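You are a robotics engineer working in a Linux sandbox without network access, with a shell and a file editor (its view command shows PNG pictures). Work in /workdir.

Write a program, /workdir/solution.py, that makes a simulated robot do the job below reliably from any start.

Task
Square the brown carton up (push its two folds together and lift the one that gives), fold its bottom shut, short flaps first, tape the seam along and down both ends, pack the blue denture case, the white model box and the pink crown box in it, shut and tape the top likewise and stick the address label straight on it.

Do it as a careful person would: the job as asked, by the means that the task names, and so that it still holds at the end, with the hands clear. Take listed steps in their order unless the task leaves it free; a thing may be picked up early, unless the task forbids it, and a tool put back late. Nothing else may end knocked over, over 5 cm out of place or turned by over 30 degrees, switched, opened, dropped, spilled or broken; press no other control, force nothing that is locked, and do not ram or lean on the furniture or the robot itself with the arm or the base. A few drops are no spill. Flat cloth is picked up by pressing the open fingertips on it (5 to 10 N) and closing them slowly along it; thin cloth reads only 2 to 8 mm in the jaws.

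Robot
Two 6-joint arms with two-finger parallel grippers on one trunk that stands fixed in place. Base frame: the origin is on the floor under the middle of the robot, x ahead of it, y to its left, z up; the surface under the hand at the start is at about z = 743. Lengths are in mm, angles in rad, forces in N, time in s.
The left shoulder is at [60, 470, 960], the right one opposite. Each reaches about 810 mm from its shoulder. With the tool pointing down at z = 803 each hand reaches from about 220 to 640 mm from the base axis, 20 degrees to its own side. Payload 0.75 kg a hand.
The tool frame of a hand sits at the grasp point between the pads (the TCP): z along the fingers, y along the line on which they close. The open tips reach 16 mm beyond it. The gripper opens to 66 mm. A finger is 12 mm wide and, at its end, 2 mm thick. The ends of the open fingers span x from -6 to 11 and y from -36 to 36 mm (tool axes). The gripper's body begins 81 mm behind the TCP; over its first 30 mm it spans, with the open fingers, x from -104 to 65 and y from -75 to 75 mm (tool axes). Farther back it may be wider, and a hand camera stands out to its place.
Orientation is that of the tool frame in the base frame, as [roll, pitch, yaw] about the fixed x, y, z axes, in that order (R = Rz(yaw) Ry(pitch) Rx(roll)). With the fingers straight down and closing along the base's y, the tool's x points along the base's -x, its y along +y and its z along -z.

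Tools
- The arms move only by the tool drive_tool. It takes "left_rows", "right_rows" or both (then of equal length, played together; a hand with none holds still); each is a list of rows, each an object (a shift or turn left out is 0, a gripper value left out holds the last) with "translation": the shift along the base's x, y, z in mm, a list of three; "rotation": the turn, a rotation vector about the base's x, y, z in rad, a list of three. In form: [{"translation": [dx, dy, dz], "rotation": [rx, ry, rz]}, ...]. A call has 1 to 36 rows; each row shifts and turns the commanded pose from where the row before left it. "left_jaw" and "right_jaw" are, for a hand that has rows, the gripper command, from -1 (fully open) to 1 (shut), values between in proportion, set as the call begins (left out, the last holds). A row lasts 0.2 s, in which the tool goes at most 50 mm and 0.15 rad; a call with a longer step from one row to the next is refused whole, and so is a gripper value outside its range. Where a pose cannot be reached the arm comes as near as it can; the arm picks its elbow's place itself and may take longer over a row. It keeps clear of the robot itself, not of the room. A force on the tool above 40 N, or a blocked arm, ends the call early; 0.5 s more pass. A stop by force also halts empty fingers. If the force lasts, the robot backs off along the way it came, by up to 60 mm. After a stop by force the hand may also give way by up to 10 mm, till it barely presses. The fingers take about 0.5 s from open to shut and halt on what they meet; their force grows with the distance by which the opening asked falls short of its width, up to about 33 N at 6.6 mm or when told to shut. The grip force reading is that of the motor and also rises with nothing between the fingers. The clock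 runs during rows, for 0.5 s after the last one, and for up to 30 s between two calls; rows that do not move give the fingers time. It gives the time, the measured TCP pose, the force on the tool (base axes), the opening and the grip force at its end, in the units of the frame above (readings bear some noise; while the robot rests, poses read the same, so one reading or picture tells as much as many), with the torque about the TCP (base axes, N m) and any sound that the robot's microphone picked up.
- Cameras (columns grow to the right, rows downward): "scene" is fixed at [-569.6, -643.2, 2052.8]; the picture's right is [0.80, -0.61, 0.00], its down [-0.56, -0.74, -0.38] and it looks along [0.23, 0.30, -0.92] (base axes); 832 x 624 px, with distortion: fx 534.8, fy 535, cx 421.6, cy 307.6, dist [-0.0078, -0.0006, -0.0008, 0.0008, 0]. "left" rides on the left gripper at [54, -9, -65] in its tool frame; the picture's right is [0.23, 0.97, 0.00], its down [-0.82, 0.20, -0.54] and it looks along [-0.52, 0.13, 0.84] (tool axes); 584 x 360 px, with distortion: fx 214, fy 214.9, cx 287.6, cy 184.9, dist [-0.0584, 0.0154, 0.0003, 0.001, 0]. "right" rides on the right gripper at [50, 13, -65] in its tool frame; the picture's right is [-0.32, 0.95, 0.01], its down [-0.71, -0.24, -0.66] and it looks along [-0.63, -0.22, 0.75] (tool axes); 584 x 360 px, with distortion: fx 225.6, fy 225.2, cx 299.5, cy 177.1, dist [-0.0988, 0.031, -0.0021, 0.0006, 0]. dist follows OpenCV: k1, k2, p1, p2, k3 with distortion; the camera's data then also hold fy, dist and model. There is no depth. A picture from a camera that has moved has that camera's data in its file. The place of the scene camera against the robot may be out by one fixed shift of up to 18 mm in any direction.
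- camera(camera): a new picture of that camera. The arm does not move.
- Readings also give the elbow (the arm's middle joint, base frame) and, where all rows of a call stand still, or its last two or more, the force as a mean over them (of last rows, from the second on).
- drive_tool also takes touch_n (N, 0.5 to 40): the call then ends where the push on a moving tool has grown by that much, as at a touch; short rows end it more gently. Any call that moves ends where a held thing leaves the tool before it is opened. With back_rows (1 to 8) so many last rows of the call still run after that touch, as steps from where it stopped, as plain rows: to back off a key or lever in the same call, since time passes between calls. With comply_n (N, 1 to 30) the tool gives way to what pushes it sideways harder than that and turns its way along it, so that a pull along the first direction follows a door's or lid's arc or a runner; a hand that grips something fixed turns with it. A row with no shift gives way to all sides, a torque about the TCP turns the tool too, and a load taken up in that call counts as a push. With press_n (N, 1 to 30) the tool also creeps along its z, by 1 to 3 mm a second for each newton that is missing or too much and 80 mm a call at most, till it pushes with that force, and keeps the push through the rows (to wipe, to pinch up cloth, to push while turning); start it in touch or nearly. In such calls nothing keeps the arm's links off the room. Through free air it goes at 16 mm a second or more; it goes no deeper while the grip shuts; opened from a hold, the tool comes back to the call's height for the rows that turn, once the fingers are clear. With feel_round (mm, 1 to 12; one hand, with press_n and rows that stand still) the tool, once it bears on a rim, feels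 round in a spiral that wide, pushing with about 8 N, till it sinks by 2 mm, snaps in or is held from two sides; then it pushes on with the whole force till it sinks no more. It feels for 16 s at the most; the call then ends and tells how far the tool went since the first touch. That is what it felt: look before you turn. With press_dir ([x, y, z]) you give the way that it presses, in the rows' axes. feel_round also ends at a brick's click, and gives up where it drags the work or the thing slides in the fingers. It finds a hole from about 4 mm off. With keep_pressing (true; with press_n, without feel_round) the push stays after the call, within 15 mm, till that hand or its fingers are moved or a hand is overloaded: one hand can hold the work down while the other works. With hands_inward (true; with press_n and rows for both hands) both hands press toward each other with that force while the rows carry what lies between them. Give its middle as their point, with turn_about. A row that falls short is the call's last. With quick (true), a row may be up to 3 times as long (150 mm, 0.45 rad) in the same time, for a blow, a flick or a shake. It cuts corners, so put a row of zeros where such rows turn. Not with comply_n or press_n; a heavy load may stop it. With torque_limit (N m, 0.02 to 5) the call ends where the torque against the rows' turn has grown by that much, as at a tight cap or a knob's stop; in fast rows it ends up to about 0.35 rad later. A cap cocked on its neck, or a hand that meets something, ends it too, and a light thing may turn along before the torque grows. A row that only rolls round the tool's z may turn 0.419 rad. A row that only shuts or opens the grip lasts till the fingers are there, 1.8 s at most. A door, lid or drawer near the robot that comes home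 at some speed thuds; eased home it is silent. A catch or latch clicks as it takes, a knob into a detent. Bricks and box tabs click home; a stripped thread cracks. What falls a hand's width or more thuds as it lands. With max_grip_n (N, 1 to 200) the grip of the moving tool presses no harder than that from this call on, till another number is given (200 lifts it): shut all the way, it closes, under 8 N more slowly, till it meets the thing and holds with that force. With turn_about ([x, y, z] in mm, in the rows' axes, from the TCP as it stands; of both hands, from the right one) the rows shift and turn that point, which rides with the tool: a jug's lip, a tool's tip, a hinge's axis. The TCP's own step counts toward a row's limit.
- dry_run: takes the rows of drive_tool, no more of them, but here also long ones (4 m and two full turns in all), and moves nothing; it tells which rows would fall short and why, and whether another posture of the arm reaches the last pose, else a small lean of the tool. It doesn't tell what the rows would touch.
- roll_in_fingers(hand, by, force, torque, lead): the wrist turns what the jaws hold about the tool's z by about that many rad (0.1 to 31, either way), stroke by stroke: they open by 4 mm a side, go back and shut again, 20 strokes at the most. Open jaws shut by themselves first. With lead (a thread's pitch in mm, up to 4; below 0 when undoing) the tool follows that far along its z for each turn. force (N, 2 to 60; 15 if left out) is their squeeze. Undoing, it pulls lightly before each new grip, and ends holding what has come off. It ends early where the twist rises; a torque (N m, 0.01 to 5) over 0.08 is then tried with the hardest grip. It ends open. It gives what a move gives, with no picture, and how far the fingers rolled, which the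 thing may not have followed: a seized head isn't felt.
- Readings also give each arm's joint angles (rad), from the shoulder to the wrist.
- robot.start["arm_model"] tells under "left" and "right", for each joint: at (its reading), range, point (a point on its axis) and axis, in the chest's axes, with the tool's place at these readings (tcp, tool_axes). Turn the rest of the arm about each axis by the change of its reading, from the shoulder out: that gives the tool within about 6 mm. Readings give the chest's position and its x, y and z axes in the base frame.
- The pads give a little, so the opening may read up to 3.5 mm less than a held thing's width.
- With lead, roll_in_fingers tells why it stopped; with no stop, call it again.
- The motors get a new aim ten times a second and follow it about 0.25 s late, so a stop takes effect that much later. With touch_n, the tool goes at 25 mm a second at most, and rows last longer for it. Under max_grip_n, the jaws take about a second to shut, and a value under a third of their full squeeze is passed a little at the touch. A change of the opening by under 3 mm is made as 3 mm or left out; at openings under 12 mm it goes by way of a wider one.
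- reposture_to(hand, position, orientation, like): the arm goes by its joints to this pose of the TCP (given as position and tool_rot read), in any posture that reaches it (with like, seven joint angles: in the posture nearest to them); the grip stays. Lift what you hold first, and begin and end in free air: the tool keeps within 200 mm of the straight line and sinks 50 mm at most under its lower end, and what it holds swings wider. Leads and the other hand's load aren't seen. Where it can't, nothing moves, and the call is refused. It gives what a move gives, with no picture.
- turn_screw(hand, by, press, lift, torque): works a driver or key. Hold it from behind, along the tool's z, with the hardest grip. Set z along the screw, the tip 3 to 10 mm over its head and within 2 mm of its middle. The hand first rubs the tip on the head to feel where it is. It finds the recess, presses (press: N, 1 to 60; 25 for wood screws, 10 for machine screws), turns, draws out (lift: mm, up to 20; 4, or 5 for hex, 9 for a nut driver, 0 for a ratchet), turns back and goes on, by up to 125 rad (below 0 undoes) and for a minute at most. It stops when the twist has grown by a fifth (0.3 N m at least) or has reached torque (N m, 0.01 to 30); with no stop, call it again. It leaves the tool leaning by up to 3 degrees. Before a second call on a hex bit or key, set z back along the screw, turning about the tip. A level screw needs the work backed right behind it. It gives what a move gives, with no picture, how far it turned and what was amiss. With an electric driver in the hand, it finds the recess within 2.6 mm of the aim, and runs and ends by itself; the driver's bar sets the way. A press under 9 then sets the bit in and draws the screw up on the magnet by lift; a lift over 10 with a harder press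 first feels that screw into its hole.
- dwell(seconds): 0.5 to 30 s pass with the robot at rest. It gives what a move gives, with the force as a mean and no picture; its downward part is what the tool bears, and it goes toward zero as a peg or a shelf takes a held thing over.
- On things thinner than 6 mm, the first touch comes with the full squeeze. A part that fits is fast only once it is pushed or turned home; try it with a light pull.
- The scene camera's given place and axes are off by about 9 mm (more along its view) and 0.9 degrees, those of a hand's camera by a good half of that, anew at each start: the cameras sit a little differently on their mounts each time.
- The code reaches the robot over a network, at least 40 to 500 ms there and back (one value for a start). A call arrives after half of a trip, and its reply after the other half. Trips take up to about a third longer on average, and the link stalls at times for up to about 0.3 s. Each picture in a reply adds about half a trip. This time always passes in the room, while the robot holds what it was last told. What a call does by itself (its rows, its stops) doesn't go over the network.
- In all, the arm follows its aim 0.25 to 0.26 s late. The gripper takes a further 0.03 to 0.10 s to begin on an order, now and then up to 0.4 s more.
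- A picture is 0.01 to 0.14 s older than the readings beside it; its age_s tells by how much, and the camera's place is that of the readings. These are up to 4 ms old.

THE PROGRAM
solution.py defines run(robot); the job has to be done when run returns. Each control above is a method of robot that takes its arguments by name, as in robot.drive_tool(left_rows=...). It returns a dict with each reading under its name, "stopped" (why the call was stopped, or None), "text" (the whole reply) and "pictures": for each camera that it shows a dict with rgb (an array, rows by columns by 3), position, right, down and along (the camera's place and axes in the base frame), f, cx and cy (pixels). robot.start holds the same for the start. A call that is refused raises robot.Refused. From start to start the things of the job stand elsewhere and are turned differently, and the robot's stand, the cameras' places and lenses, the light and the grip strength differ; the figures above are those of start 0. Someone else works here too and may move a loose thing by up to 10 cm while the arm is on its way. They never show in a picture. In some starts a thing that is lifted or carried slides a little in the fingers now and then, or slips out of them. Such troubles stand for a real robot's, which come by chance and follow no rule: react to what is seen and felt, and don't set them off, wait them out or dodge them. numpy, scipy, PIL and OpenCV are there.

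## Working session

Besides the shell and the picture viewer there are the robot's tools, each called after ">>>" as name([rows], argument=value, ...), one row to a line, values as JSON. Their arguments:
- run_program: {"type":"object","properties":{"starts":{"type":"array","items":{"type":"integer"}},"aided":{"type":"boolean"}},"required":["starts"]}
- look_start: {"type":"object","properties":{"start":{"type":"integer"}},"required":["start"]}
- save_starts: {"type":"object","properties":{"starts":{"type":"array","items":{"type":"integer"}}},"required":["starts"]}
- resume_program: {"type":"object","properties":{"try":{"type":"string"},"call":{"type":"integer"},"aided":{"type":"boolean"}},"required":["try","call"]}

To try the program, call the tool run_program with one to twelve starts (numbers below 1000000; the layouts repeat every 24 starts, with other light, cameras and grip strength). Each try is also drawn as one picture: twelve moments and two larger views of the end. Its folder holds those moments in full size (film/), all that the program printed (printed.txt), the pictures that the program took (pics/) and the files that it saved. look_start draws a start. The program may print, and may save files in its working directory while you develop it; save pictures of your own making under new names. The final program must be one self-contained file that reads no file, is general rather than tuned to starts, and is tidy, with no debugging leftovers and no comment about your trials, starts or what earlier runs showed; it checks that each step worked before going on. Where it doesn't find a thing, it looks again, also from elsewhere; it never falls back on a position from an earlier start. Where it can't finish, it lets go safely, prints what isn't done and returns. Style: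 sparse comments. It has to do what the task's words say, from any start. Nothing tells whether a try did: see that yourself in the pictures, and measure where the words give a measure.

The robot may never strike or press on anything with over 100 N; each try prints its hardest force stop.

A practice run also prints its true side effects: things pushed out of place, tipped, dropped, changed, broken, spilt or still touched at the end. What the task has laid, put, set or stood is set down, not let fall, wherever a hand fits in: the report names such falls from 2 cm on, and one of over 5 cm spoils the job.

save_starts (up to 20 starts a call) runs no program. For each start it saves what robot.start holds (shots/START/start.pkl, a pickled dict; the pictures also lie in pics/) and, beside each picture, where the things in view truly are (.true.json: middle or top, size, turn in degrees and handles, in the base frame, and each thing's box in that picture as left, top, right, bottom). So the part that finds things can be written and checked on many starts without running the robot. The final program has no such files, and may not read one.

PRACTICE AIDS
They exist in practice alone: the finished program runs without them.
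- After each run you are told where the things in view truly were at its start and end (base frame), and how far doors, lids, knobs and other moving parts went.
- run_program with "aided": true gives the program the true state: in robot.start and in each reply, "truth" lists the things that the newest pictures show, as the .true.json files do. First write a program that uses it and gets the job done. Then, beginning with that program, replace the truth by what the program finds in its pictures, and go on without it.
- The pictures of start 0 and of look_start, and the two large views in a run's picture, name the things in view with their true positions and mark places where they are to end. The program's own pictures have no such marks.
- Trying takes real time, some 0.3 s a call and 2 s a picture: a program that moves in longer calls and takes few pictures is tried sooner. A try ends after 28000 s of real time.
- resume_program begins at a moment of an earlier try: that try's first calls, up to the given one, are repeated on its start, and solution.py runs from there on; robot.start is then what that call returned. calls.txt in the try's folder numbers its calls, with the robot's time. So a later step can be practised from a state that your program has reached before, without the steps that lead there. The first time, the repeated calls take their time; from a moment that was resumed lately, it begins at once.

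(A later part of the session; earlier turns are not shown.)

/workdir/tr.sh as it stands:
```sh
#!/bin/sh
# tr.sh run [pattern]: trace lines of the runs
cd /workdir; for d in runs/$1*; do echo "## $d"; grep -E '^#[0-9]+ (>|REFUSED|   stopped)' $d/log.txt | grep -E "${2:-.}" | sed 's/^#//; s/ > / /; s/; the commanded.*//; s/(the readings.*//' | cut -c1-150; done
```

>>> run_program(starts=[0,1,3,4,9,10,12,14], aided=true)

```text
start 0: the program ran to its end; ended at 601 s after 268 calls; force stops 0; side effects: wj carton left bottom is still touched; wj carton hangs over the edge; picture: runs/075_start0/film.png
truly, at the start (base frame, mm): brown carton middle [358.0, -178.0, 745.0], turned -73.0 degrees; blue denture case middle [456.0, 15.0, 762.0], turned -166.0 degrees; brown carton inside top [320.0, -190.0, 817.0], turned -73.0 degrees; white model box middle [444.0, 138.0, 767.0], turned 128.0 degrees; pink crown box middle [596.0, -65.0, 756.0], turned -136.0 degrees; address label middle [598.0, 67.0, 819.0], turned -82.0 degrees; brown carton back wall middle [400.0, -312.0, 754.0], turned to 178.0 degrees (shut 90.0, open 0.0); brown carton back top flap middle [477.0, -288.0, 754.0], turned to 0.0 degrees (shut 90.0, open 0.0); brown carton back bottom flap middle [322.0, -336.0, 754.0], turned to 0.0 degrees (shut 90.0, open 0.0); new pink lower denture middle [413.0, 259.0, 753.0], turned -132.0 degrees; brown carton front top flap middle [436.0, -154.0, 745.0], turned to 0.0 degrees (shut 90.0, open 0.0); brown carton left top flap middle [423.0, -126.0, 751.0], turned to 0.0 degrees (shut 90.0, open 0.0); brown carton left wall middle [349.0, -149.0, 751.0], turned to 2.0 degrees (shut 90.0, open 0.0); red tape gun middle [528.0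, -452.0, 772.0], turned 18.0 degrees; brown carton front bottom flap middle [281.0, -202.0, 745.0], turned to 0.0 degrees (shut 90.0, open 0.0); brown carton left bottom flap middle [275.0, -172.0, 751.0], turned to 0.0 degrees (shut 90.0, open 0.0)
truly, at the end (base frame, mm): brown carton middle [307.0, -246.0, 745.0], turned -37.0 degrees; blue denture case middle [456.0, 15.0, 762.0], turned -166.0 degrees; brown carton inside top [283.0, -278.0, 817.0], turned -37.0 degrees; white model box middle [444.0, 138.0, 767.0], turned 128.0 degrees; pink crown box middle [596.0, -65.0, 756.0], turned -136.0 degrees; address label middle [598.0, 67.0, 819.0], turned -82.0 degrees; brown carton back bottom flap middle [327.0, -364.0, 858.0], turned to 0.1 degrees (shut 90.0, open 0.0); brown carton left top flap middle [307.0, -149.0, 803.0], turned to 0.0 degrees (shut 90.0, open 0.0); brown carton left wall middle [261.0, -211.0, 803.0], turned to 51.3 degrees (shut 90.0, open 0.0); brown carton back wall middle [376.0, -299.0, 858.0], turned to 128.7 degrees (shut 90.0, open 0.0); brown carton left bottom flap middle [214.0, -273.0, 802.0], turned to 1.9 degrees (shut 90.0, open 0.0); brown carton back top flap middle [425.0, -234.0, 858.0], turned to 0.1 degrees (shut 90.0, open 0.0); brown carton right bottom flap middle [375.0, -395.0, 800.0], turned to 0.0 degrees (shut 90.0, open 0.0); brown carton front top flap middle [356.0, -181.0, 746.0], turned to 1.1 degrees (shut 90.0, open 0.0); brown carton front bottom flap middle [257.0, -311.0, 745.0], turned to 0.6 degrees (shut 90.0, open 0.0); brown carton right wall middle [422.0, -334.0, 801.0], turned to 51.3 degrees (shut 90.0, open 0.0)
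truly, parts that move: brown carton back wall turns from 90 (shut) to 0 (open) degrees: 178 at the start, 45 to 178 on the way, 128.7 at the end; brown carton back top flap turns from 90 (shut) to 0 (open) degrees: 0 at the start, 0 to 0.1 on the way, 0.1 at the end; brown carton back bottom flap turns from 90 (shut) to 0 (open) degrees: 0 at the start, 0 to 0.1 on the way, 0.1 at the end; brown carton front top flap turns from 90 (shut) to 0 (open) degrees: 0 at the start, 0 to 1.2 on the way, 1.1 at the end; brown carton left top flap turns from 90 (shut) to 0 (open) degrees: 0 at the start, 0 to 0 on the way, 0 at the end; brown carton left wall turns from 90 (shut) to 0 (open) degrees: 2 at the start, 2 to 135 on the way, 51.3 at the end; brown carton front bottom flap turns from 90 (shut) to 0 (open) degrees: 0 at the start, 0 to 1.1 on the way, 0.6 at the end; brown carton left bottom flap turns from 90 (shut) to 0 (open) degrees: 0 at the start, 0 to 1.9 on the way, 1.9 at the end
268 FAILED stand_on_top the folds do not give ['stand_on_top:2048', 'turn:2042', 'square:1346']

start 1: the program ran to its end; ended at 563 s after 285 calls; force stops 0; side effects: wj carton left bottom is still touched; picture: runs/075_start1/film.png
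truly, at the start (base frame, mm): brown carton middle [405.0, -149.0, 746.0], turned -49.0 degrees; blue denture case middle [324.0, 67.0, 764.0], turned -82.0 degrees; brown carton inside top [375.0, -175.0, 818.0], turned -49.0 degrees; white model box middle [480.0, 21.0, 767.0], turned 13.0 degrees; pink crown box middle [402.0, 121.0, 756.0], turned 167.0 degrees; address label middle [619.0, 74.0, 819.0], turned -82.0 degrees; brown carton left bottom flap middle [327.0, -177.0, 752.0], turned to 0.0 degrees (shut 90.0, open 0.0); brown carton left wall middle [386.0, -126.0, 752.0], turned to 2.0 degrees (shut 90.0, open 0.0); brown carton front bottom flap middle [344.0, -202.0, 746.0], turned to 0.0 degrees (shut 90.0, open 0.0); brown carton left top flap middle [444.0, -75.0, 752.0], turned to 0.0 degrees (shut 90.0, open 0.0); brown carton front top flap middle [467.0, -96.0, 746.0], turned to 0.0 degrees (shut 90.0, open 0.0); brown carton back bottom flap middle [435.0, -308.0, 755.0], turned to 0.0 degrees (shut 90.0, open 0.0); brown carton back wall middle [497.0, -255.0, 755.0], turned to 178.0 degrees (shut 90.0, open 0.0); brown carton back top flap middle [558.0, -201.0, 755.0], turned to 0.0 degrees (shut 90.0, open 0.0); new pink lower denture middle [442.0, 279.0, 755.0], turned -87.0 degrees; brass thumb nut middle [463.0, 362.0, 867.0], turned -122.0 degrees
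truly, at the end (base frame, mm): brown carton middle [313.0, -174.0, 746.0], turned -52.0 degrees; blue denture case middle [324.0, 67.0, 764.0], turned -82.0 degrees; brown carton inside top [281.0, -198.0, 818.0], turned -52.0 degrees; white model box middle [480.0, 21.0, 767.0], turned 13.0 degrees; pink crown box middle [402.0, 121.0, 756.0], turned 167.0 degrees; address label middle [619.0, 74.0, 819.0], turned -82.0 degrees; brown carton back bottom flap middle [303.0, -294.0, 858.0], turned to 0.2 degrees (shut 90.0, open 0.0); brown carton back wall middle [367.0, -244.0, 858.0], turned to 129.5 degrees (shut 90.0, open 0.0); brown carton left top flap middle [339.0, -82.0, 803.0], turned to 0.0 degrees (shut 90.0, open 0.0); brown carton left wall middle [278.0, -129.0, 803.0], turned to 50.5 degrees (shut 90.0, open 0.0); brown carton left bottom flap middle [217.0, -177.0, 802.0], turned to 1.8 degrees (shut 90.0, open 0.0); brown carton right bottom flap middle [340.0, -337.0, 801.0], turned to 0.0 degrees (shut 90.0, open 0.0); brown carton back top flap middle [431.0, -195.0, 857.0], turned to 1.5 degrees (shut 90.0, open 0.0); brown carton right wall middle [402.0, -290.0, 801.0], turned to 50.5 degrees (shut 90.0, open 0.0); brown carton front bottom flap middle [248.0, -224.0, 746.0], turned to 0.0 degrees (shut 90.0, open 0.0); brown carton front top flap middle [377.0, -124.0, 747.0], turned to 1.2 degrees (shut 90.0, open 0.0)
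truly, parts that move: brown carton left bottom flap turns from 90 (shut) to 0 (open) degrees: 0 at the start, 0 to 5.9 on the way, 1.8 at the end; brown carton left wall turns from 90 (shut) to 0 (open) degrees: 2 at the start, 2 to 135 on the way, 50.5 at the end; brown carton front bottom flap turns from 90 (shut) to 0 (open) degrees: 0 at the start, -0.9 to 0.9 on the way, 0 at the end; brown carton left top flap turns from 90 (shut) to 0 (open) degrees: 0 at the start, 0 to 0 on the way, 0 at the end; brown carton front top flap turns from 90 (shut) to 0 (open) degrees: 0 at the start, 0 to 1.7 on the way, 1.2 at the end; brown carton back bottom flap turns from 90 (shut) to 0 (open) degrees: 0 at the start, 0 to 0.2 on the way, 0.2 at the end; brown carton back wall turns from 90 (shut) to 0 (open) degrees: 178 at the start, 45 to 178 on the way, 129.5 at the end; brown carton back top flap turns from 90 (shut) to 0 (open) degrees: 0 at the start, 0 to 10.1 on the way, 1.5 at the end
285 FAILED stand_on_top the folds do not give ['stand_on_top:2048', 'turn:2042', 'square:1346']

start 3: the program ran to its end; ended at 1595 s after 791 calls; force stops 1, the hardest at 40 N; side effects: wj carton back top is still touched; picture: runs/075_start3/film.png
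truly, at the start (base frame, mm): brown carton middle [384.0, -32.0, 743.0], turned -72.0 degrees; blue denture case middle [373.0, 136.0, 761.0], turned 132.0 degrees; brown carton inside top [347.0, -44.0, 815.0], turned -72.0 degrees; white model box middle [559.0, 181.0, 765.0], turned -59.0 degrees; pink crown box middle [458.0, 172.0, 754.0], turned 147.0 degrees; address label middle [696.0, 163.0, 816.0], turned -87.0 degrees; brown carton back bottom flap middle [351.0, -190.0, 752.0], turned to 0.0 degrees (shut 90.0, open 0.0); brown carton front bottom flap middle [307.0, -57.0, 743.0], turned to 0.0 degrees (shut 90.0, open 0.0); brown carton left bottom flap middle [301.0, -28.0, 749.0], turned to 0.0 degrees (shut 90.0, open 0.0); brown carton back wall middle [428.0, -164.0, 752.0], turned to 178.0 degrees (shut 90.0, open 0.0); brown carton left wall middle [375.0, -3.0, 749.0], turned to 2.0 degrees (shut 90.0, open 0.0); brown carton right bottom flap middle [365.0, -217.0, 745.0], turned to -0.0 degrees (shut 90.0, open 0.0); brown carton left top flap middle [448.0, 21.0, 749.0], turned to 0.0 degrees (shut 90.0, open 0.0); brown carton right wall middle [438.0, -193.0, 745.0], turned to 2.0 degrees (shut 90.0, open 0.0); brown carton back top flap middle [506.0, -139.0, 752.0], turned to 0.0 degrees (shut 90.0, open 0.0); brown carton front top flap middle [461.0, -6.0, 743.0], turned to 0.0 degrees (shut 90.0, open 0.0)
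truly, at the end (base frame, mm): brown carton middle [330.0, -138.0, 806.0], turned -90.0 degrees; blue denture case middle [262.0, -176.0, 770.0], turned -7.0 degrees; brown carton inside top [268.0, -139.0, 751.0], turned -90.0 degrees; white model box middle [245.0, -89.0, 768.0], turned 1.0 degrees; pink crown box middle [313.0, 58.0, 754.0], turned 60.0 degrees; address label middle [696.0, 163.0, 816.0], turned -87.0 degrees; brown carton left top flap middle [242.0, -37.0, 863.0], turned to 0.9 degrees (shut 90.0, open 0.0); brown carton front top flap middle [313.0, -136.0, 885.0], turned to -1.1 degrees (shut 90.0, open 0.0); brown carton left wall middle [259.0, -37.0, 788.0], turned to 89.3 degrees (shut 90.0, open 0.0); brown carton back top flap middle [172.0, -139.0, 854.0], turned to 0.7 degrees (shut 90.0, open 0.0); brown carton left bottom flap middle [269.0, -74.0, 748.0], turned to 89.6 degrees (shut 90.0, open 0.0); brown carton back wall middle [190.0, -141.0, 774.0], turned to 90.7 degrees (shut 90.0, open 0.0); brown carton right top flap middle [243.0, -240.0, 867.0], turned to 0.0 degrees (shut 90.0, open 0.0); brown carton front bottom flap middle [305.0, -139.0, 753.0], turned to 89.4 degrees (shut 90.0, open 0.0); brown carton back bottom flap middle [234.0, -141.0, 737.0], turned to 89.6 degrees (shut 90.0, open 0.0); brown carton right wall middle [260.0, -241.0, 792.0], turned to 89.3 degrees (shut 90.0, open 0.0)
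truly, parts that move: brown carton back bottom flap turns from 90 (shut) to 0 (open) degrees: 0 at the start, -0.1 to 90.3 on the way, 89.6 at the end; brown carton front bottom flap turns from 90 (shut) to 0 (open) degrees: 0 at the start, 0 to 90.3 on the way, 89.4 at the end; brown carton left bottom flap turns from 90 (shut) to 0 (open) degrees: 0 at the start, 0 to 110.9 on the way, 89.6 at the end; brown carton back wall turns from 90 (shut) to 0 (open) degrees: 178 at the start, 45 to 178 on the way, 90.7 at the end; brown carton left wall turns from 90 (shut) to 0 (open) degrees: 2 at the start, 2 to 135 on the way, 89.3 at the end; brown carton right bottom flap turns from 90 (shut) to 0 (open) degrees: -0 at the start, -0 to 103.4 on the way, 89.6 at the end; brown carton left top flap turns from 90 (shut) to 0 (open) degrees: 0 at the start, 0 to 1.4 on the way, 0.9 at the end; brown carton right wall turns from 90 (shut) to 0 (open) degrees: 2 at the start, 2 to 135 on the way, 89.3 at the end
791 FAILED pack the pink crown box does not stay in its place ['pack:1928', 'pack_box:1906', 'pick_up:1840', 'approach:1195']

start 4: the program ran to its end; ended at 1943 s after 897 calls; force stops 0; side effects: none; picture: runs/075_start4/film.png
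truly, at the start (base frame, mm): blue denture case middle [521.0, 254.0, 760.0], turned -46.0 degrees; brown carton inside top [452.0, -52.0, 815.0], turned -86.0 degrees; white model box middle [466.0, 149.0, 764.0], turned 103.0 degrees; pink crown box middle [558.0, 80.0, 754.0], turned -131.0 degrees; address label middle [661.0, 187.0, 817.0], turned -86.0 degrees; brown carton front bottom flap middle [410.0, -55.0, 743.0], turned to 0.0 degrees (shut 90.0, open 0.0); brown carton back bottom flap middle [420.0, -194.0, 752.0], turned to 0.0 degrees (shut 90.0, open 0.0); brown carton left bottom flap middle [412.0, -25.0, 750.0], turned to 0.0 degrees (shut 90.0, open 0.0); brown carton right bottom flap middle [426.0, -224.0, 746.0], turned to -0.0 degrees (shut 90.0, open 0.0); brown carton left wall middle [490.0, -19.0, 750.0], turned to 2.0 degrees (shut 90.0, open 0.0); brown carton back wall middle [501.0, -189.0, 752.0], turned to 178.0 degrees (shut 90.0, open 0.0); brown carton right wall middle [503.0, -219.0, 746.0], turned to 2.0 degrees (shut 90.0, open 0.0); brown carton left top flap middle [567.0, -14.0, 750.0], turned to 0.0 degrees (shut 90.0, open 0.0); new pink lower denture middle [516.0, 360.0, 752.0], turned -41.0 degrees; brown carton front top flap middle [573.0, -44.0, 743.0], turned to 0.0 degrees (shut 90.0, open 0.0); brown carton back top flap middle [582.0, -184.0, 752.0], turned to 0.0 degrees (shut 90.0, open 0.0)
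truly, at the end (base frame, mm): brown carton middle [471.0, -184.0, 789.0], turned -94.0 degrees; blue denture case middle [521.0, 254.0, 760.0], turned -46.0 degrees; white model box middle [466.0, 149.0, 764.0], turned 103.0 degrees; pink crown box middle [557.0, 81.0, 754.0], turned -134.0 degrees; address label middle [661.0, 187.0, 817.0], turned -86.0 degrees; new pink lower denture middle [516.0, 360.0, 752.0], turned -41.0 degrees; brown carton right top flap middle [392.0, -281.0, 866.0], turned to 0.0 degrees (shut 90.0, open 0.0); white felt cone middle [398.0, -549.0, 765.0], turned 38.0 degrees; blue upper cast middle [526.0, 508.0, 841.0], turned -40.0 degrees; pink upper denture middle [523.0, 503.0, 814.0], turned -40.0 degrees; blue felt cone middle [417.0, -496.0, 758.0], turned 94.0 degrees; brown carton left top flap middle [406.0, -77.0, 866.0], turned to -0.0 degrees (shut 90.0, open 0.0); cracked brown lower denture middle [523.0, 503.0, 794.0], turned -40.0 degrees; label feeder middle [687.0, 189.0, 779.0], turned -86.0 degrees; brown carton right wall middle [392.0, -281.0, 789.0], turned to 89.7 degrees (shut 90.0, open 0.0); grey felt cone middle [417.0, -614.0, 762.0], turned 104.0 degrees
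truly, parts that move: brown carton front bottom flap turns from 90 (shut) to 0 (open) degrees: 0 at the start, 0 to 90.3 on the way, 90.2 at the end; brown carton back bottom flap turns from 90 (shut) to 0 (open) degrees: 0 at the start, 0 to 90.4 on the way, 90.2 at the end; brown carton left bottom flap turns from 90 (shut) to 0 (open) degrees: 0 at the start, 0 to 103.7 on the way, 89.9 at the end; brown carton right bottom flap turns from 90 (shut) to 0 (open) degrees: -0 at the start, -0 to 105.5 on the way, 89.9 at the end; brown carton left wall turns from 90 (shut) to 0 (open) degrees: 2 at the start, 2 to 135 on the way, 89.7 at the end; brown carton back wall turns from 90 (shut) to 0 (open) degrees: 178 at the start, 45 to 178 on the way, 90.3 at the end; brown carton right wall turns from 90 (shut) to 0 (open) degrees: 2 at the start, 2 to 135 on the way, 89.7 at the end; brown carton left top flap turns from 90 (shut) to 0 (open) degrees: 0 at the start, 0 to 0 on the way, -0 at the end
897 FAILED pack the blue denture case does not stay in its place ['pack:1933', 'bring_near:1900', 'pick_up:1840', 'approach:1195']

start 9: the program ran to its end; ended at 2477 s after 1278 calls; force stops 0; side effects: none; picture: runs/075_start9/film.png
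truly, at the start (base frame, mm): brown carton middle [402.0, -114.0, 751.0], turned -24.0 degrees; blue denture case middle [553.0, 39.0, 770.0], turned -166.0 degrees; brown carton inside top [386.0, -150.0, 823.0], turned -24.0 degrees; white model box middle [387.0, 162.0, 773.0], turned 4.0 degrees; pink crown box middle [563.0, 177.0, 762.0], turned 41.0 degrees; address label middle [669.0, 135.0, 825.0], turned -97.0 degrees; brown carton left top flap middle [406.0, -31.0, 758.0], turned to 0.0 degrees (shut 90.0, open 0.0); brown carton front top flap middle [435.0, -40.0, 751.0], turned to 0.0 degrees (shut 90.0, open 0.0); brown carton left bottom flap middle [343.0, -173.0, 758.0], turned to 0.0 degrees (shut 90.0, open 0.0); brown carton left wall middle [374.0, -102.0, 758.0], turned to 2.0 degrees (shut 90.0, open 0.0); brown carton front bottom flap middle [369.0, -189.0, 751.0], turned to 0.0 degrees (shut 90.0, open 0.0); new pink lower denture middle [565.0, 329.0, 759.0], turned -122.0 degrees; brown carton back top flap middle [563.0, -97.0, 760.0], turned to 0.0 degrees (shut 90.0, open 0.0); brown carton back bottom flap middle [496.0, -246.0, 760.0], turned to 0.0 degrees (shut 90.0, open 0.0); brown carton back wall middle [529.0, -171.0, 760.0], turned to 178.0 degrees (shut 90.0, open 0.0); brass thumb nut middle [599.0, 418.0, 863.0], turned -157.0 degrees
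truly, at the end (base frame, mm): brown carton middle [439.0, -110.0, 797.0], turned -88.0 degrees; address label middle [388.0, -115.0, 845.0], turned -175.0 degrees; brown carton left top flap middle [365.0, -47.0, 839.0], turned to 89.9 degrees (shut 90.0, open 0.0); brown carton back top flap middle [331.0, -116.0, 843.0], turned to 90.2 degrees (shut 90.0, open 0.0); brown carton right top flap middle [369.0, -180.0, 839.0], turned to 89.9 degrees (shut 90.0, open 0.0); brown carton front top flap middle [403.0, -111.0, 843.0], turned to 90.3 degrees (shut 90.0, open 0.0); brown carton left wall middle [363.0, -12.0, 797.0], turned to 89.0 degrees (shut 90.0, open 0.0); brown carton back wall middle [295.0, -117.0, 797.0], turned to 91.0 degrees (shut 90.0, open 0.0); brown carton right wall middle [371.0, -215.0, 797.0], turned to 89.0 degrees (shut 90.0, open 0.0); red tape gun middle [495.0, -393.0, 779.0], turned 27.0 degrees; white felt cone middle [230.0, -523.0, 775.0], turned 98.0 degrees; blue felt cone middle [304.0, -529.0, 767.0], turned 99.0 degrees
truly, parts that move: brown carton left top flap turns from 90 (shut) to 0 (open) degrees: 0 at the start, 0 to 101.6 on the way, 89.9 at the end; brown carton front top flap turns from 90 (shut) to 0 (open) degrees: 0 at the start, -1 to 90.3 on the way, 90.3 at the end; brown carton left bottom flap turns from 90 (shut) to 0 (open) degrees: 0 at the start, 0 to 105.3 on the way, 89.7 at the end; brown carton left wall turns from 90 (shut) to 0 (open) degrees: 2 at the start, 2 to 135 on the way, 89 at the end; brown carton front bottom flap turns from 90 (shut) to 0 (open) degrees: 0 at the start, -0.1 to 90.3 on the way, 90 at the end; brown carton back top flap turns from 90 (shut) to 0 (open) degrees: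 0 at the start, -0.5 to 90.3 on the way, 90.2 at the end; brown carton back bottom flap turns from 90 (shut) to 0 (open) degrees: 0 at the start, 0 to 90.3 on the way, 90 at the end; brown carton back wall turns from 90 (shut) to 0 (open) degrees: 178 at the start, 45 to 178 on the way, 91 at the end

start 10: the program ran to its end; ended at 2516 s after 1286 calls; force stops 0; side effects: none; picture: runs/075_start10/film.png
truly, at the start (base frame, mm): brown carton middle [435.0, 3.0, 732.0], turned -58.0 degrees; blue denture case middle [470.0, 315.0, 748.0], turned 81.0 degrees; brown carton inside top [401.0, -18.0, 804.0], turned -58.0 degrees; white model box middle [346.0, 183.0, 752.0], turned 146.0 degrees; pink crown box middle [483.0, 221.0, 742.0], turned 80.0 degrees; address label middle [595.0, 197.0, 805.0], turned -59.0 degrees; brass thumb nut middle [484.0, 576.0, 852.0], turned -63.0 degrees; new pink lower denture middle [409.0, 446.0, 740.0], turned -110.0 degrees; articulator top plate middle [429.0, 607.0, 848.0], turned -63.0 degrees; blue upper cast middle [409.0, 597.0, 828.0], turned -63.0 degrees; pink upper denture middle [404.0, 594.0, 801.0], turned -63.0 degrees; brown carton left bottom flap middle [353.0, -12.0, 738.0], turned to 0.0 degrees (shut 90.0, open 0.0); brown carton front bottom flap middle [366.0, -40.0, 732.0], turned to 0.0 degrees (shut 90.0, open 0.0); cracked brown lower denture middle [404.0, 594.0, 782.0], turned -63.0 degrees; label feeder middle [618.0, 211.0, 768.0], turned -59.0 degrees; brass thumb nut middle [436.0, 669.0, 852.0], turned -63.0 degrees
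truly, at the end (base frame, mm): brown carton middle [443.0, -137.0, 778.0], turned -93.0 degrees; address label middle [595.0, 197.0, 805.0], turned -59.0 degrees; brown carton right top flap middle [368.0, -200.0, 819.0], turned to 89.9 degrees (shut 90.0, open 0.0); brown carton left top flap middle [374.0, -68.0, 819.0], turned to 89.9 degrees (shut 90.0, open 0.0); brown carton right wall middle [366.0, -236.0, 778.0], turned to 89.6 degrees (shut 90.0, open 0.0); brown carton left wall middle [375.0, -33.0, 778.0], turned to 89.6 degrees (shut 90.0, open 0.0); blue felt cone middle [385.0, -443.0, 747.0], turned 122.0 degrees; white felt cone middle [418.0, -478.0, 755.0], turned 99.0 degrees; grey felt cone middle [393.0, -523.0, 751.0], turned 108.0 degrees; brown carton back top flap middle [335.0, -133.0, 823.0], turned to 90.3 degrees (shut 90.0, open 0.0); brown carton front top flap middle [407.0, -136.0, 823.0], turned to 90.3 degrees (shut 90.0, open 0.0); black brush wheel middle [501.0, -417.0, 736.0], turned 69.0 degrees; yellow mop wheel middle [463.0, -510.0, 736.0], turned 100.0 degrees; brown carton back wall middle [299.0, -131.0, 778.0], turned to 90.4 degrees (shut 90.0, open 0.0); label feeder middle [618.0, 211.0, 768.0], turned -59.0 degrees; red tape gun middle [610.0, -290.0, 759.0], turned 28.0 degrees
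truly, parts that move: brown carton left bottom flap turns from 90 (shut) to 0 (open) degrees: 0 at the start, 0 to 99.3 on the way, 89.7 at the end; brown carton front bottom flap turns from 90 (shut) to 0 (open) degrees: 0 at the start, -0.2 to 90.3 on the way, 90 at the end; brown carton left wall turns from 90 (shut) to 0 (open) degrees: 2 at the start, 2 to 135 on the way, 89.6 at the end; brown carton left top flap turns from 90 (shut) to 0 (open) degrees: 0 at the start, 0 to 99.6 on the way, 89.9 at the end; brown carton front top flap turns from 90 (shut) to 0 (open) degrees: 0 at the start, -0.8 to 90.4 on the way, 90.3 at the end; brown carton back bottom flap turns from 90 (shut) to 0 (open) degrees: 0 at the start, -0.3 to 90.3 on the way, 90 at the end; brown carton back wall turns from 90 (shut) to 0 (open) degrees: 178 at the start, 45 to 178 on the way, 90.4 at the end; brown carton back top flap turns from 90 (shut) to 0 (open) degrees: 0 at the start, -1.9 to 90.3 on the way, 90.3 at the end
1286 FAILED tape the tape does not cover the seam ['tape:1756']

start 12: the program ran to its end; ended at 1150 s after 541 calls; force stops 0; side effects: none; picture: runs/075_start12/film.png
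truly, at the start (base frame, mm): brown carton middle [368.0, -175.0, 743.0], turned -96.0 degrees; blue denture case middle [336.0, 65.0, 761.0], turned 77.0 degrees; brown carton inside top [329.0, -171.0, 815.0], turned -96.0 degrees; white model box middle [419.0, 30.0, 764.0], turned -26.0 degrees; pink crown box middle [536.0, -181.0, 754.0], turned -62.0 degrees; address label middle [528.0, -30.0, 817.0], turned -87.0 degrees; brown carton back top flap middle [434.0, -323.0, 752.0], turned to 0.0 degrees (shut 90.0, open 0.0); brown carton back wall middle [353.0, -314.0, 752.0], turned to 178.0 degrees (shut 90.0, open 0.0); brown carton front top flap middle [449.0, -184.0, 743.0], turned to 0.0 degrees (shut 90.0, open 0.0); brown carton left top flap middle [448.0, -154.0, 749.0], turned to 0.0 degrees (shut 90.0, open 0.0); brown carton back bottom flap middle [272.0, -305.0, 752.0], turned to 0.0 degrees (shut 90.0, open 0.0); brown carton left wall middle [371.0, -145.0, 749.0], turned to 2.0 degrees (shut 90.0, open 0.0); brown carton front bottom flap middle [287.0, -166.0, 743.0], turned to 0.0 degrees (shut 90.0, open 0.0); brown carton left bottom flap middle [294.0, -137.0, 749.0], turned to 0.0 degrees (shut 90.0, open 0.0); label feeder middle [554.0, -28.0, 779.0], turned -87.0 degrees; red tape gun middle [436.0, -565.0, 770.0], turned -19.0 degrees
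truly, at the end (base frame, mm): brown carton middle [304.0, -163.0, 858.0], turned -93.0 degrees; blue denture case middle [336.0, 65.0, 761.0], turned 77.0 degrees; brown carton inside top [375.0, -167.0, 897.0], turned -93.0 degrees; white model box middle [419.0, 30.0, 764.0], turned -26.0 degrees; pink crown box middle [536.0, -181.0, 754.0], turned -62.0 degrees; address label middle [528.0, -30.0, 817.0], turned -87.0 degrees; black brush wheel middle [297.0, -627.0, 747.0], turned 78.0 degrees; blue felt cone middle [239.0, -567.0, 758.0], turned 79.0 degrees; yellow mop wheel middle [292.0, -703.0, 747.0], turned 107.0 degrees; red tape gun middle [546.0, -536.0, 769.0], turned -77.0 degrees; white felt cone middle [183.0, -618.0, 766.0], turned 72.0 degrees; grey felt cone middle [198.0, -710.0, 762.0], turned 78.0 degrees; brown carton front bottom flap middle [339.0, -165.0, 903.0], turned to 90.3 degrees (shut 90.0, open 0.0); white felt wheel middle [517.0, -756.0, 747.0], turned 89.0 degrees; brown carton left bottom flap middle [379.0, -102.0, 900.0], turned to 90.0 degrees (shut 90.0, open 0.0); brown carton right wall middle [369.0, -269.0, 858.0], turned to 89.8 degrees (shut 90.0, open 0.0)
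truly, parts that move: brown carton back top flap turns from 90 (shut) to 0 (open) degrees: 0 at the start, -2.1 to 1.2 on the way, 1 at the end; brown carton back wall turns from 90 (shut) to 0 (open) degrees: 178 at the start, 45 to 178 on the way, 90.2 at the end; brown carton front top flap turns from 90 (shut) to 0 (open) degrees: 0 at the start, -0.5 to 2.8 on the way, 0.4 at the end; brown carton left top flap turns from 90 (shut) to 0 (open) degrees: 0 at the start, 0 to 0 on the way, 0 at the end; brown carton back bottom flap turns from 90 (shut) to 0 (open) degrees: 0 at the start, -0.1 to 90.3 on the way, 90.3 at the end; brown carton left wall turns from 90 (shut) to 0 (open) degrees: 2 at the start, 2 to 135 on the way, 89.8 at the end; brown carton front bottom flap turns from 90 (shut) to 0 (open) degrees: 0 at the start, 0 to 90.3 on the way, 90.3 at the end; brown carton left bottom flap turns from 90 (shut) to 0 (open) degrees: 0 at the start, 0 to 111.1 on the way, 90 at the end
541 FAILED tape the tape gun is not to be seen ['tape:1750', 'lay_gun:1621', 'locate:1183']

start 14: the program ran to its end; ended at 850 s after 478 calls; force stops 0; side effects: wj carton back top is still touched; wj case is still touched; picture: runs/075_start14/film.png
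truly, at the start (base frame, mm): brown carton middle [375.0, -83.0, 739.0], turned -71.0 degrees; blue denture case middle [284.0, 166.0, 756.0], turned -71.0 degrees; brown carton inside top [337.0, -97.0, 811.0], turned -71.0 degrees; white model box middle [403.0, 158.0, 760.0], turned 54.0 degrees; pink crown box middle [381.0, 52.0, 750.0], turned -152.0 degrees; address label middle [513.0, 159.0, 813.0], turned -86.0 degrees; label feeder middle [538.0, 161.0, 775.0], turned -86.0 degrees; brown carton left bottom flap middle [292.0, -81.0, 745.0], turned to 0.0 degrees (shut 90.0, open 0.0); brown carton front bottom flap middle [298.0, -110.0, 739.0], turned to 0.0 degrees (shut 90.0, open 0.0); brown carton back bottom flap middle [344.0, -242.0, 748.0], turned to 0.0 degrees (shut 90.0, open 0.0); brown carton left wall middle [365.0, -55.0, 745.0], turned to 2.0 degrees (shut 90.0, open 0.0); brown carton left top flap middle [438.0, -29.0, 745.0], turned to 0.0 degrees (shut 90.0, open 0.0); brown carton back wall middle [421.0, -215.0, 748.0], turned to 178.0 degrees (shut 90.0, open 0.0); brown carton right bottom flap middle [358.0, -270.0, 742.0], turned to -0.0 degrees (shut 90.0, open 0.0); brown carton right wall middle [431.0, -244.0, 742.0], turned to 2.0 degrees (shut 90.0, open 0.0); brown carton front top flap middle [451.0, -57.0, 739.0], turned to 0.0 degrees (shut 90.0, open 0.0)
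truly, at the end (base frame, mm): brown carton middle [334.0, -147.0, 796.0], turned -95.0 degrees; blue denture case middle [276.0, 82.0, 756.0], turned -71.0 degrees; white model box middle [403.0, 158.0, 760.0], turned 54.0 degrees; pink crown box middle [381.0, 52.0, 750.0], turned -152.0 degrees; address label middle [513.0, 159.0, 813.0], turned -86.0 degrees; brown carton left wall middle [272.0, -39.0, 789.0], turned to 89.6 degrees (shut 90.0, open 0.0); brown carton left top flap middle [260.0, -42.0, 866.0], turned to 1.2 degrees (shut 90.0, open 0.0); brown carton left bottom flap middle [275.0, -74.0, 746.0], turned to 89.7 degrees (shut 90.0, open 0.0); label feeder middle [538.0, 161.0, 775.0], turned -86.0 degrees; new pink lower denture middle [397.0, 378.0, 747.0], turned -82.0 degrees; brown carton front bottom flap middle [306.0, -142.0, 745.0], turned to 90.1 degrees (shut 90.0, open 0.0); brown carton back wall middle [193.0, -135.0, 775.0], turned to 90.4 degrees (shut 90.0, open 0.0); brown carton front top flap middle [321.0, -149.0, 876.0], turned to 1.3 degrees (shut 90.0, open 0.0); brown carton right top flap middle [244.0, -244.0, 858.0], turned to 0.0 degrees (shut 90.0, open 0.0); brown carton back top flap middle [181.0, -137.0, 855.0], turned to 0.9 degrees (shut 90.0, open 0.0); blue felt cone middle [375.0, -503.0, 754.0], turned 127.0 degrees
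truly, parts that move: brown carton left bottom flap turns from 90 (shut) to 0 (open) degrees: 0 at the start, 0 to 123.1 on the way, 89.7 at the end; brown carton front bottom flap turns from 90 (shut) to 0 (open) degrees: 0 at the start, -0.6 to 90.3 on the way, 90.1 at the end; brown carton back bottom flap turns from 90 (shut) to 0 (open) degrees: 0 at the start, -0.1 to 90.4 on the way, 90.1 at the end; brown carton left wall turns from 90 (shut) to 0 (open) degrees: 2 at the start, 2 to 135 on the way, 89.6 at the end; brown carton left top flap turns from 90 (shut) to 0 (open) degrees: 0 at the start, 0 to 1.2 on the way, 1.2 at the end; brown carton back wall turns from 90 (shut) to 0 (open) degrees: 178 at the start, 45 to 178 on the way, 90.4 at the end; brown carton right bottom flap turns from 90 (shut) to 0 (open) degrees: -0 at the start, -0 to 93 on the way, 89.8 at the end; brown carton right wall turns from 90 (shut) to 0 (open) degrees: 2 at the start, 2 to 135 on the way, 89.6 at the end
478 FAILED pack a finger has landed on the blue denture case ['pack:1933', 'bring_near:1900', 'pick_up:1845']
```

```bash
cd /workdir; ./tr.sh 075_start0 | tail -32; ./tr.sh 075_start1/ | tail -30; cat src/g_square.py
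```

```text
## runs/075_start0
118 == survey cpu 45
123 see carton 376 -245 743 -73 88 0 0 0 0 0.56 C=[358, -178, 745] y-73 t0 lw=2
155 see carton 396 -290 743 -73 9 0 0 0 0 0.47 C=[394, -280, 745] y-72 t0 lw=80
155 == square cpu 50
155 turn to [ 360. -180.] -82 12
185 see carton 340 -275 743 -37 42 0 0 0 0 0.62 C=[304, -246, 745] y-37 t0 lw=46
190 see carton 339 -275 743 -37 43 0 0 0 0 0.64 C=[304, -246, 745] y-37 t0 lw=46
192 trouble the left arm does not reach [ 206. -173.  763.]
199 see carton 339 -274 744 -37 42 0 0 0 0 0.66 C=[304, -246, 745] y-37 t0 lw=47
201 trouble the left arm does not reach [ 206. -173.  763.]
208 see carton 339 -274 744 -37 41 0 0 0 0 0.65 C=[305, -246, 745] y-37 t0 lw=48
211 trouble out of reach
218 see carton 339 -273 744 -37 41 0 0 0 0 0.68 C=[305, -246, 745] y-37 t0 lw=49
221 trouble out of reach
228 see carton 339 -273 744 -37 40 0 0 0 0 0.68 C=[306, -246, 745] y-37 t0 lw=49
231 trouble out of reach
238 see carton 338 -272 745 -37 39 0 0 0 0 0.66 C=[306, -246, 745] y-37 t0 lw=50
241 trouble out of reach
248 see carton 338 -272 745 -37 39 0 0 0 0 0.67 C=[306, -246, 745] y-37 t0 lw=50
251 trouble out of reach
258 see carton 338 -272 745 -37 39 0 0 0 0 0.66 C=[306, -246, 745] y-37 t0 lw=51
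261 trouble out of reach
268 see carton 338 -272 745 -37 38 0 0 0 0 0.65 C=[307, -246, 745] y-37 t0 lw=51
268 FAILED stand_on_top the folds do not give ['stand_on_top:2048', 'turn:2042', 'square:1346']
## runs/075_start1/118.pkl
## runs/075_start1/169.pkl
## runs/075_start1/calls.txt
## runs/075_start1/fail.pkl
## runs/075_start1/film
## runs/075_start1/film.png
## runs/075_start1/log.txt
## runs/075_start1/pics
## runs/075_start1/printed.txt
## runs/075_start1/solution.py
## runs/075_start1/v123.pkl
## runs/075_start1/v135.pkl
## runs/075_start1/v169.pkl
## runs/075_start1/v195.pkl
## runs/075_start1/v200.pkl
## runs/075_start1/v205.pkl
## runs/075_start1/v215.pkl
## runs/075_start1/v225.pkl
## runs/075_start1/v235.pkl
## runs/075_start1/v245.pkl
## runs/075_start1/v255.pkl
## runs/075_start1/v265.pkl
## runs/075_start1/v275.pkl
## runs/075_start1/v285.pkl
## runs/075_start1/views.pkl
# ---------------------------------------------------------------- squaring

def beyond(value, limit, scale):
    return (np.maximum(value - limit, 0) / scale) ** 2


def distance(arm, points):
    return norm((points - arm.shoulder)[..., :2], axis=-1)


def inward(end, tilt, swing=0):
    """A tool that comes from one end of the carton and, if swung, from the robot's side."""
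    return pointing(tilt, 90 + end * (90 - swing))


def fold_pose(flat, end, slope=0, slide=0, back=0, lift=0):
    """Fingertips at a fold of the lying carton whose end walls have risen to the slope."""
    if end > 0:
        return flat @ tip_at((30 + slide + back + WIDTH * cosd(slope), 0, lift + max(7.6, 3 + WIDTH * sind(slope))),
                             inward(end, 20), -2)
    tilt = np.interp(slope, (35, 50, 65, 85), (20, 25, 33, 47))
    return flat @ tip_at((slide - back - 170, 0, lift + 10 * sind(tilt) - 0.5), inward(end, tilt), -2)


RISE = ((24, 0, 13), (36, 0.12, 9), (50, 0.33, 7), (65, 0.62, 5), (85, 1, 3.5))
SKEW = 16


class Squaring(Bench):
    def squaring_ways(self, flat, slide):
        ways = self.both(lambda e: [fold_pose(flat, e, back=7, lift=70), fold_pose(flat, e, back=7)]
                         + [fold_pose(flat, e, slope, part * slide) for slope, part, _ in RISE])
        ways[self.right] += [fold_pose(flat, 1, slope, slide) for slope in (110, 135)]
        return ways

    def squaring_margin(self, option):
        ways = self.squaring_ways(*option)
        spring = max(norm(arm.spring(arm.ik(way[1])[0], option[0].R[:, 0] * 16)) for arm, way in ways.items())
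        return min(self.margin(ways, 'carton', 'table', gap=30) + 4, 60 - spring)

    def squaring_cost(self, placed, yaw):
        moved = norm(placed(rim_points(170, 115)) - frame(self.carton.x) @ rim_points(170, 115), axis=-1).mean(1)
        left, right = (distance(arm, placed((x, 0, 0))[:, 0]) for arm, x in zip(self.arms, (-170, 170)))
        return (moved / 60 + beyond(left, 560, 60) + beyond(right, 410, 40) + ((yaw + 85) / 25) ** 2
                + beyond(-self.table_room(placed(rim_points(185, 85) + 30 * EY)).min(1), 0, 6)
                + beyond(-self.elbow_room(placed(rim_points(170, 115)), 'carton').min(1), -10, 8)
                + beyond(-self.elbow_room(placed(rim_points(215, 25)), 'carton').min(1), -10, 12))

    def slide_flat(self, goal):
        """Draws the flat carton over the table under the fingertips of both hands."""
        start = frame(self.carton.x)
        stages, hands = filled([start, goal], 25, 0.15), {}
        way = lambda hand: [(start @ hand).ahead(-70)] + [stage @ hand for stage in stages]
        for arm in self.arms:
            end = -arm.side
            options = (tip_at((-65 + 85 * end, 0, 10 + 2 * end), inward(end, tilt, swing), 8)
                       for tilt in (20, 30, 40) for swing in (0, 30, 60, -25))
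            hands[arm] = choose(options, lambda hand: self.margin({arm: way(hand)}, 'carton', 'table', gap=60), 10)[0]
        self.reach({arm: way(hand) for arm, hand in hands.items()}, 60)
        self.move({arm: (start @ hand).raised(10) for arm, hand in hands.items()})
        self.move({arm: start @ hand for arm, hand in hands.items()}, 4, pushes=self.both(lambda e: -5 * UP), hold=1)
        self.move({arm: [s @ hand for s in stages] for arm, hand in hands.items()}, 8, hold=2,
                  pushes={arm: 2.5 * unit((goal @ hand).p - (start @ hand).p) - 5 * UP for arm, hand in hands.items()})
        self.press(self.both(lambda e: -3 * UP))
        self.lift(70)
        self.put(self.carton, vec(*goal.p, goal.yaw, *self.carton.x[4:]))

    def make_room(self):
        """Brings the flat carton to where both hands can push its folds. Returns how far it may slide as it rises."""
        for attempt in range(4):
            here = frame(self.carton.x)
            (_, slide), margin = choose(((here, s) for s in (120, 80, 40)), self.squaring_margin, 6)
            if margin >= 6 - 3 * attempt or attempt == 3:
                break
            options = ((spot, s) for spot in self.spots(self.squaring_cost, range(-110, -40, 8), 15) for s in (120, 60))
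            (goal, _), better = choose(options, self.squaring_margin, 10, 80)
            if better < margin + 3:
                break
            self.slide_flat(goal)
            self.locate_carton()
        return slide

    def unfold(self, notch):
        """Pushes the folds together, lifts the right one and bends the walls past square so that they stay."""
        left, right = self.arms
        risen = 90 - self.carton.x[4]
        slide = self.make_room() if risen < 10 else 0
        flat = frame(self.carton.x) @ Pose(EX * WIDTH / 2 * (1 - cosd(risen)))
        along, level = flat.R[:, 0], {-1: flat.raised(2), 1: flat}
        folds = lambda *how, **more: self.both(lambda e: fold_pose(level[e], e, *how, **more))
        if risen < 10:
            self.reach(self.squaring_ways(flat, slide), 30)
            self.move(folds(back=7, lift=16))
            self.settle(left, right)
            self.move(self.both(lambda e: fold_pose(flat, e, back=7, lift=-2.6 * (e + 1))), 4,
                      pushes=self.both(lambda e: -4 * UP), hold=2)
            for end, arm in ((-1, left), (1, right)):
                level[end] = flat.raised(arm.pose.p[2] - fold_pose(flat, end).p[2] + notch * (end > 0))
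            self.move(folds(back=7), 4, pushes=self.both(lambda e: NONE))
            self.settle(right, within=0.6)
            self.move(folds(back=-1), 2)
            self.press({left: 17 * along - 2 * UP, right: -15 * along}, 3)
            self.move({right: right.goal.raised(20)}, 5)
        else:
            self.reach({arm: [pose.raised(80), pose] for arm, pose in folds(risen, back=20).items()}, 30)
            self.move(folds(risen, back=12))
            self.settle(left, right)
            self.move(folds(risen), 4)
        for slope, part, force in (stage for stage in RISE if stage[0] > risen):
            diagonal = flat.R @ vec(LENGTH + WIDTH * cosd(slope), 0, WIDTH * sind(slope))
            push = unit(diagonal) * force
            self.move(folds(slope, part * slide), 7, pushes={left: push * (1, 1, 0), right: -push})
            apart = norm(right.pose @ (-2, 0, 16) - left.pose @ (-2, 0, 16))
            if abs(apart - norm(diagonal)) > 9 + 6 * (slope < 30):
                trace('unfold failed', slope, round(apart - norm(diagonal), 1))
                self.move({right: folds(slide=part * slide)[right]} if slope < 40 else {}, 7, pushes=self.both(lambda e: NONE))
                self.move({arm: arm.goal.shifted(-12 * arm.side * along) for arm in self.arms}, 4, gaps=self.both(lambda e: 40))
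                return self.lift(90)
        for slope, down, over in ((88, 10, 2), (100, 9, 2.5), (115, 7, 2.5), (138, 4, 4.5), (120, 3, 1.5), (106, 2, 0.5)):
            self.move({right: folds(slope, slide)[right]}, 10, hold=2 * (slope in (88, 138)),
                      pushes={right: flat.R @ ry(-slope) @ vec(-down, 0, over)})
            if slope == 88:
                self.move({left: folds(85, slide, 15, 8)[left]}, 5, pushes={left: NONE}, gaps={left: 40})
                self.move({left: [folds(85, slide, 50, 140)[left], folds(85, slide, 230, 190)[left]]})
        self.move({right: [right.goal.ahead(-15), right.goal.ahead(-70)]}, 10, pushes={right: NONE})
        self.put(self.carton, vec(*flat @ (slide - 60, 0, 0), flat.yaw, 8, 0, 0, 0, 0))

    def square(self):
        self.locate_carton()
        for notch in (3.4, 2.4, 4.4, 3.4, 5.5, 1.5, 3.4, 4.4):
            self.attempt(lambda: self.unfold(notch))
            self.locate_carton()
            if self.carton.x[4] < SKEW:
                return
        raise Failed('the folds do not give')
grep: runs/075_start1/118.pkl/log.txt: Not a directory
grep: runs/075_start1/169.pkl/log.txt: Not a directory
grep: runs/075_start1/calls.txt/log.txt: Not a directory
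grep: runs/075_start1/fail.pkl/log.txt: Not a directory
grep: runs/075_start1/film/log.txt: No such file or directory
grep: runs/075_start1/film.png/log.txt: Not a directory
grep: runs/075_start1/log.txt/log.txt: Not a directory
grep: runs/075_start1/pics/log.txt: No such file or directory
grep: runs/075_start1/printed.txt/log.txt: Not a directory
grep: runs/075_start1/solution.py/log.txt: Not a directory
grep: runs/075_start1/v123.pkl/log.txt: Not a directory
grep: runs/075_start1/v135.pkl/log.txt: Not a directory
grep: runs/075_start1/v169.pkl/log.txt: Not a directory
grep: runs/075_start1/v195.pkl/log.txt: Not a directory
grep: runs/075_start1/v200.pkl/log.txt: Not a directory
grep: runs/075_start1/v205.pkl/log.txt: Not a directory
grep: runs/075_start1/v215.pkl/log.txt: Not a directory
grep: runs/075_start1/v225.pkl/log.txt: Not a directory
grep: runs/075_start1/v235.pkl/log.txt: Not a directory
grep: runs/075_start1/v245.pkl/log.txt: Not a directory
grep: runs/075_start1/v255.pkl/log.txt: Not a directory
grep: runs/075_start1/v265.pkl/log.txt: Not a directory
grep: runs/075_start1/v275.pkl/log.txt: Not a directory
grep: runs/075_start1/v285.pkl/log.txt: Not a directory
grep: runs/075_start1/views.pkl/log.txt: Not a directory
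```

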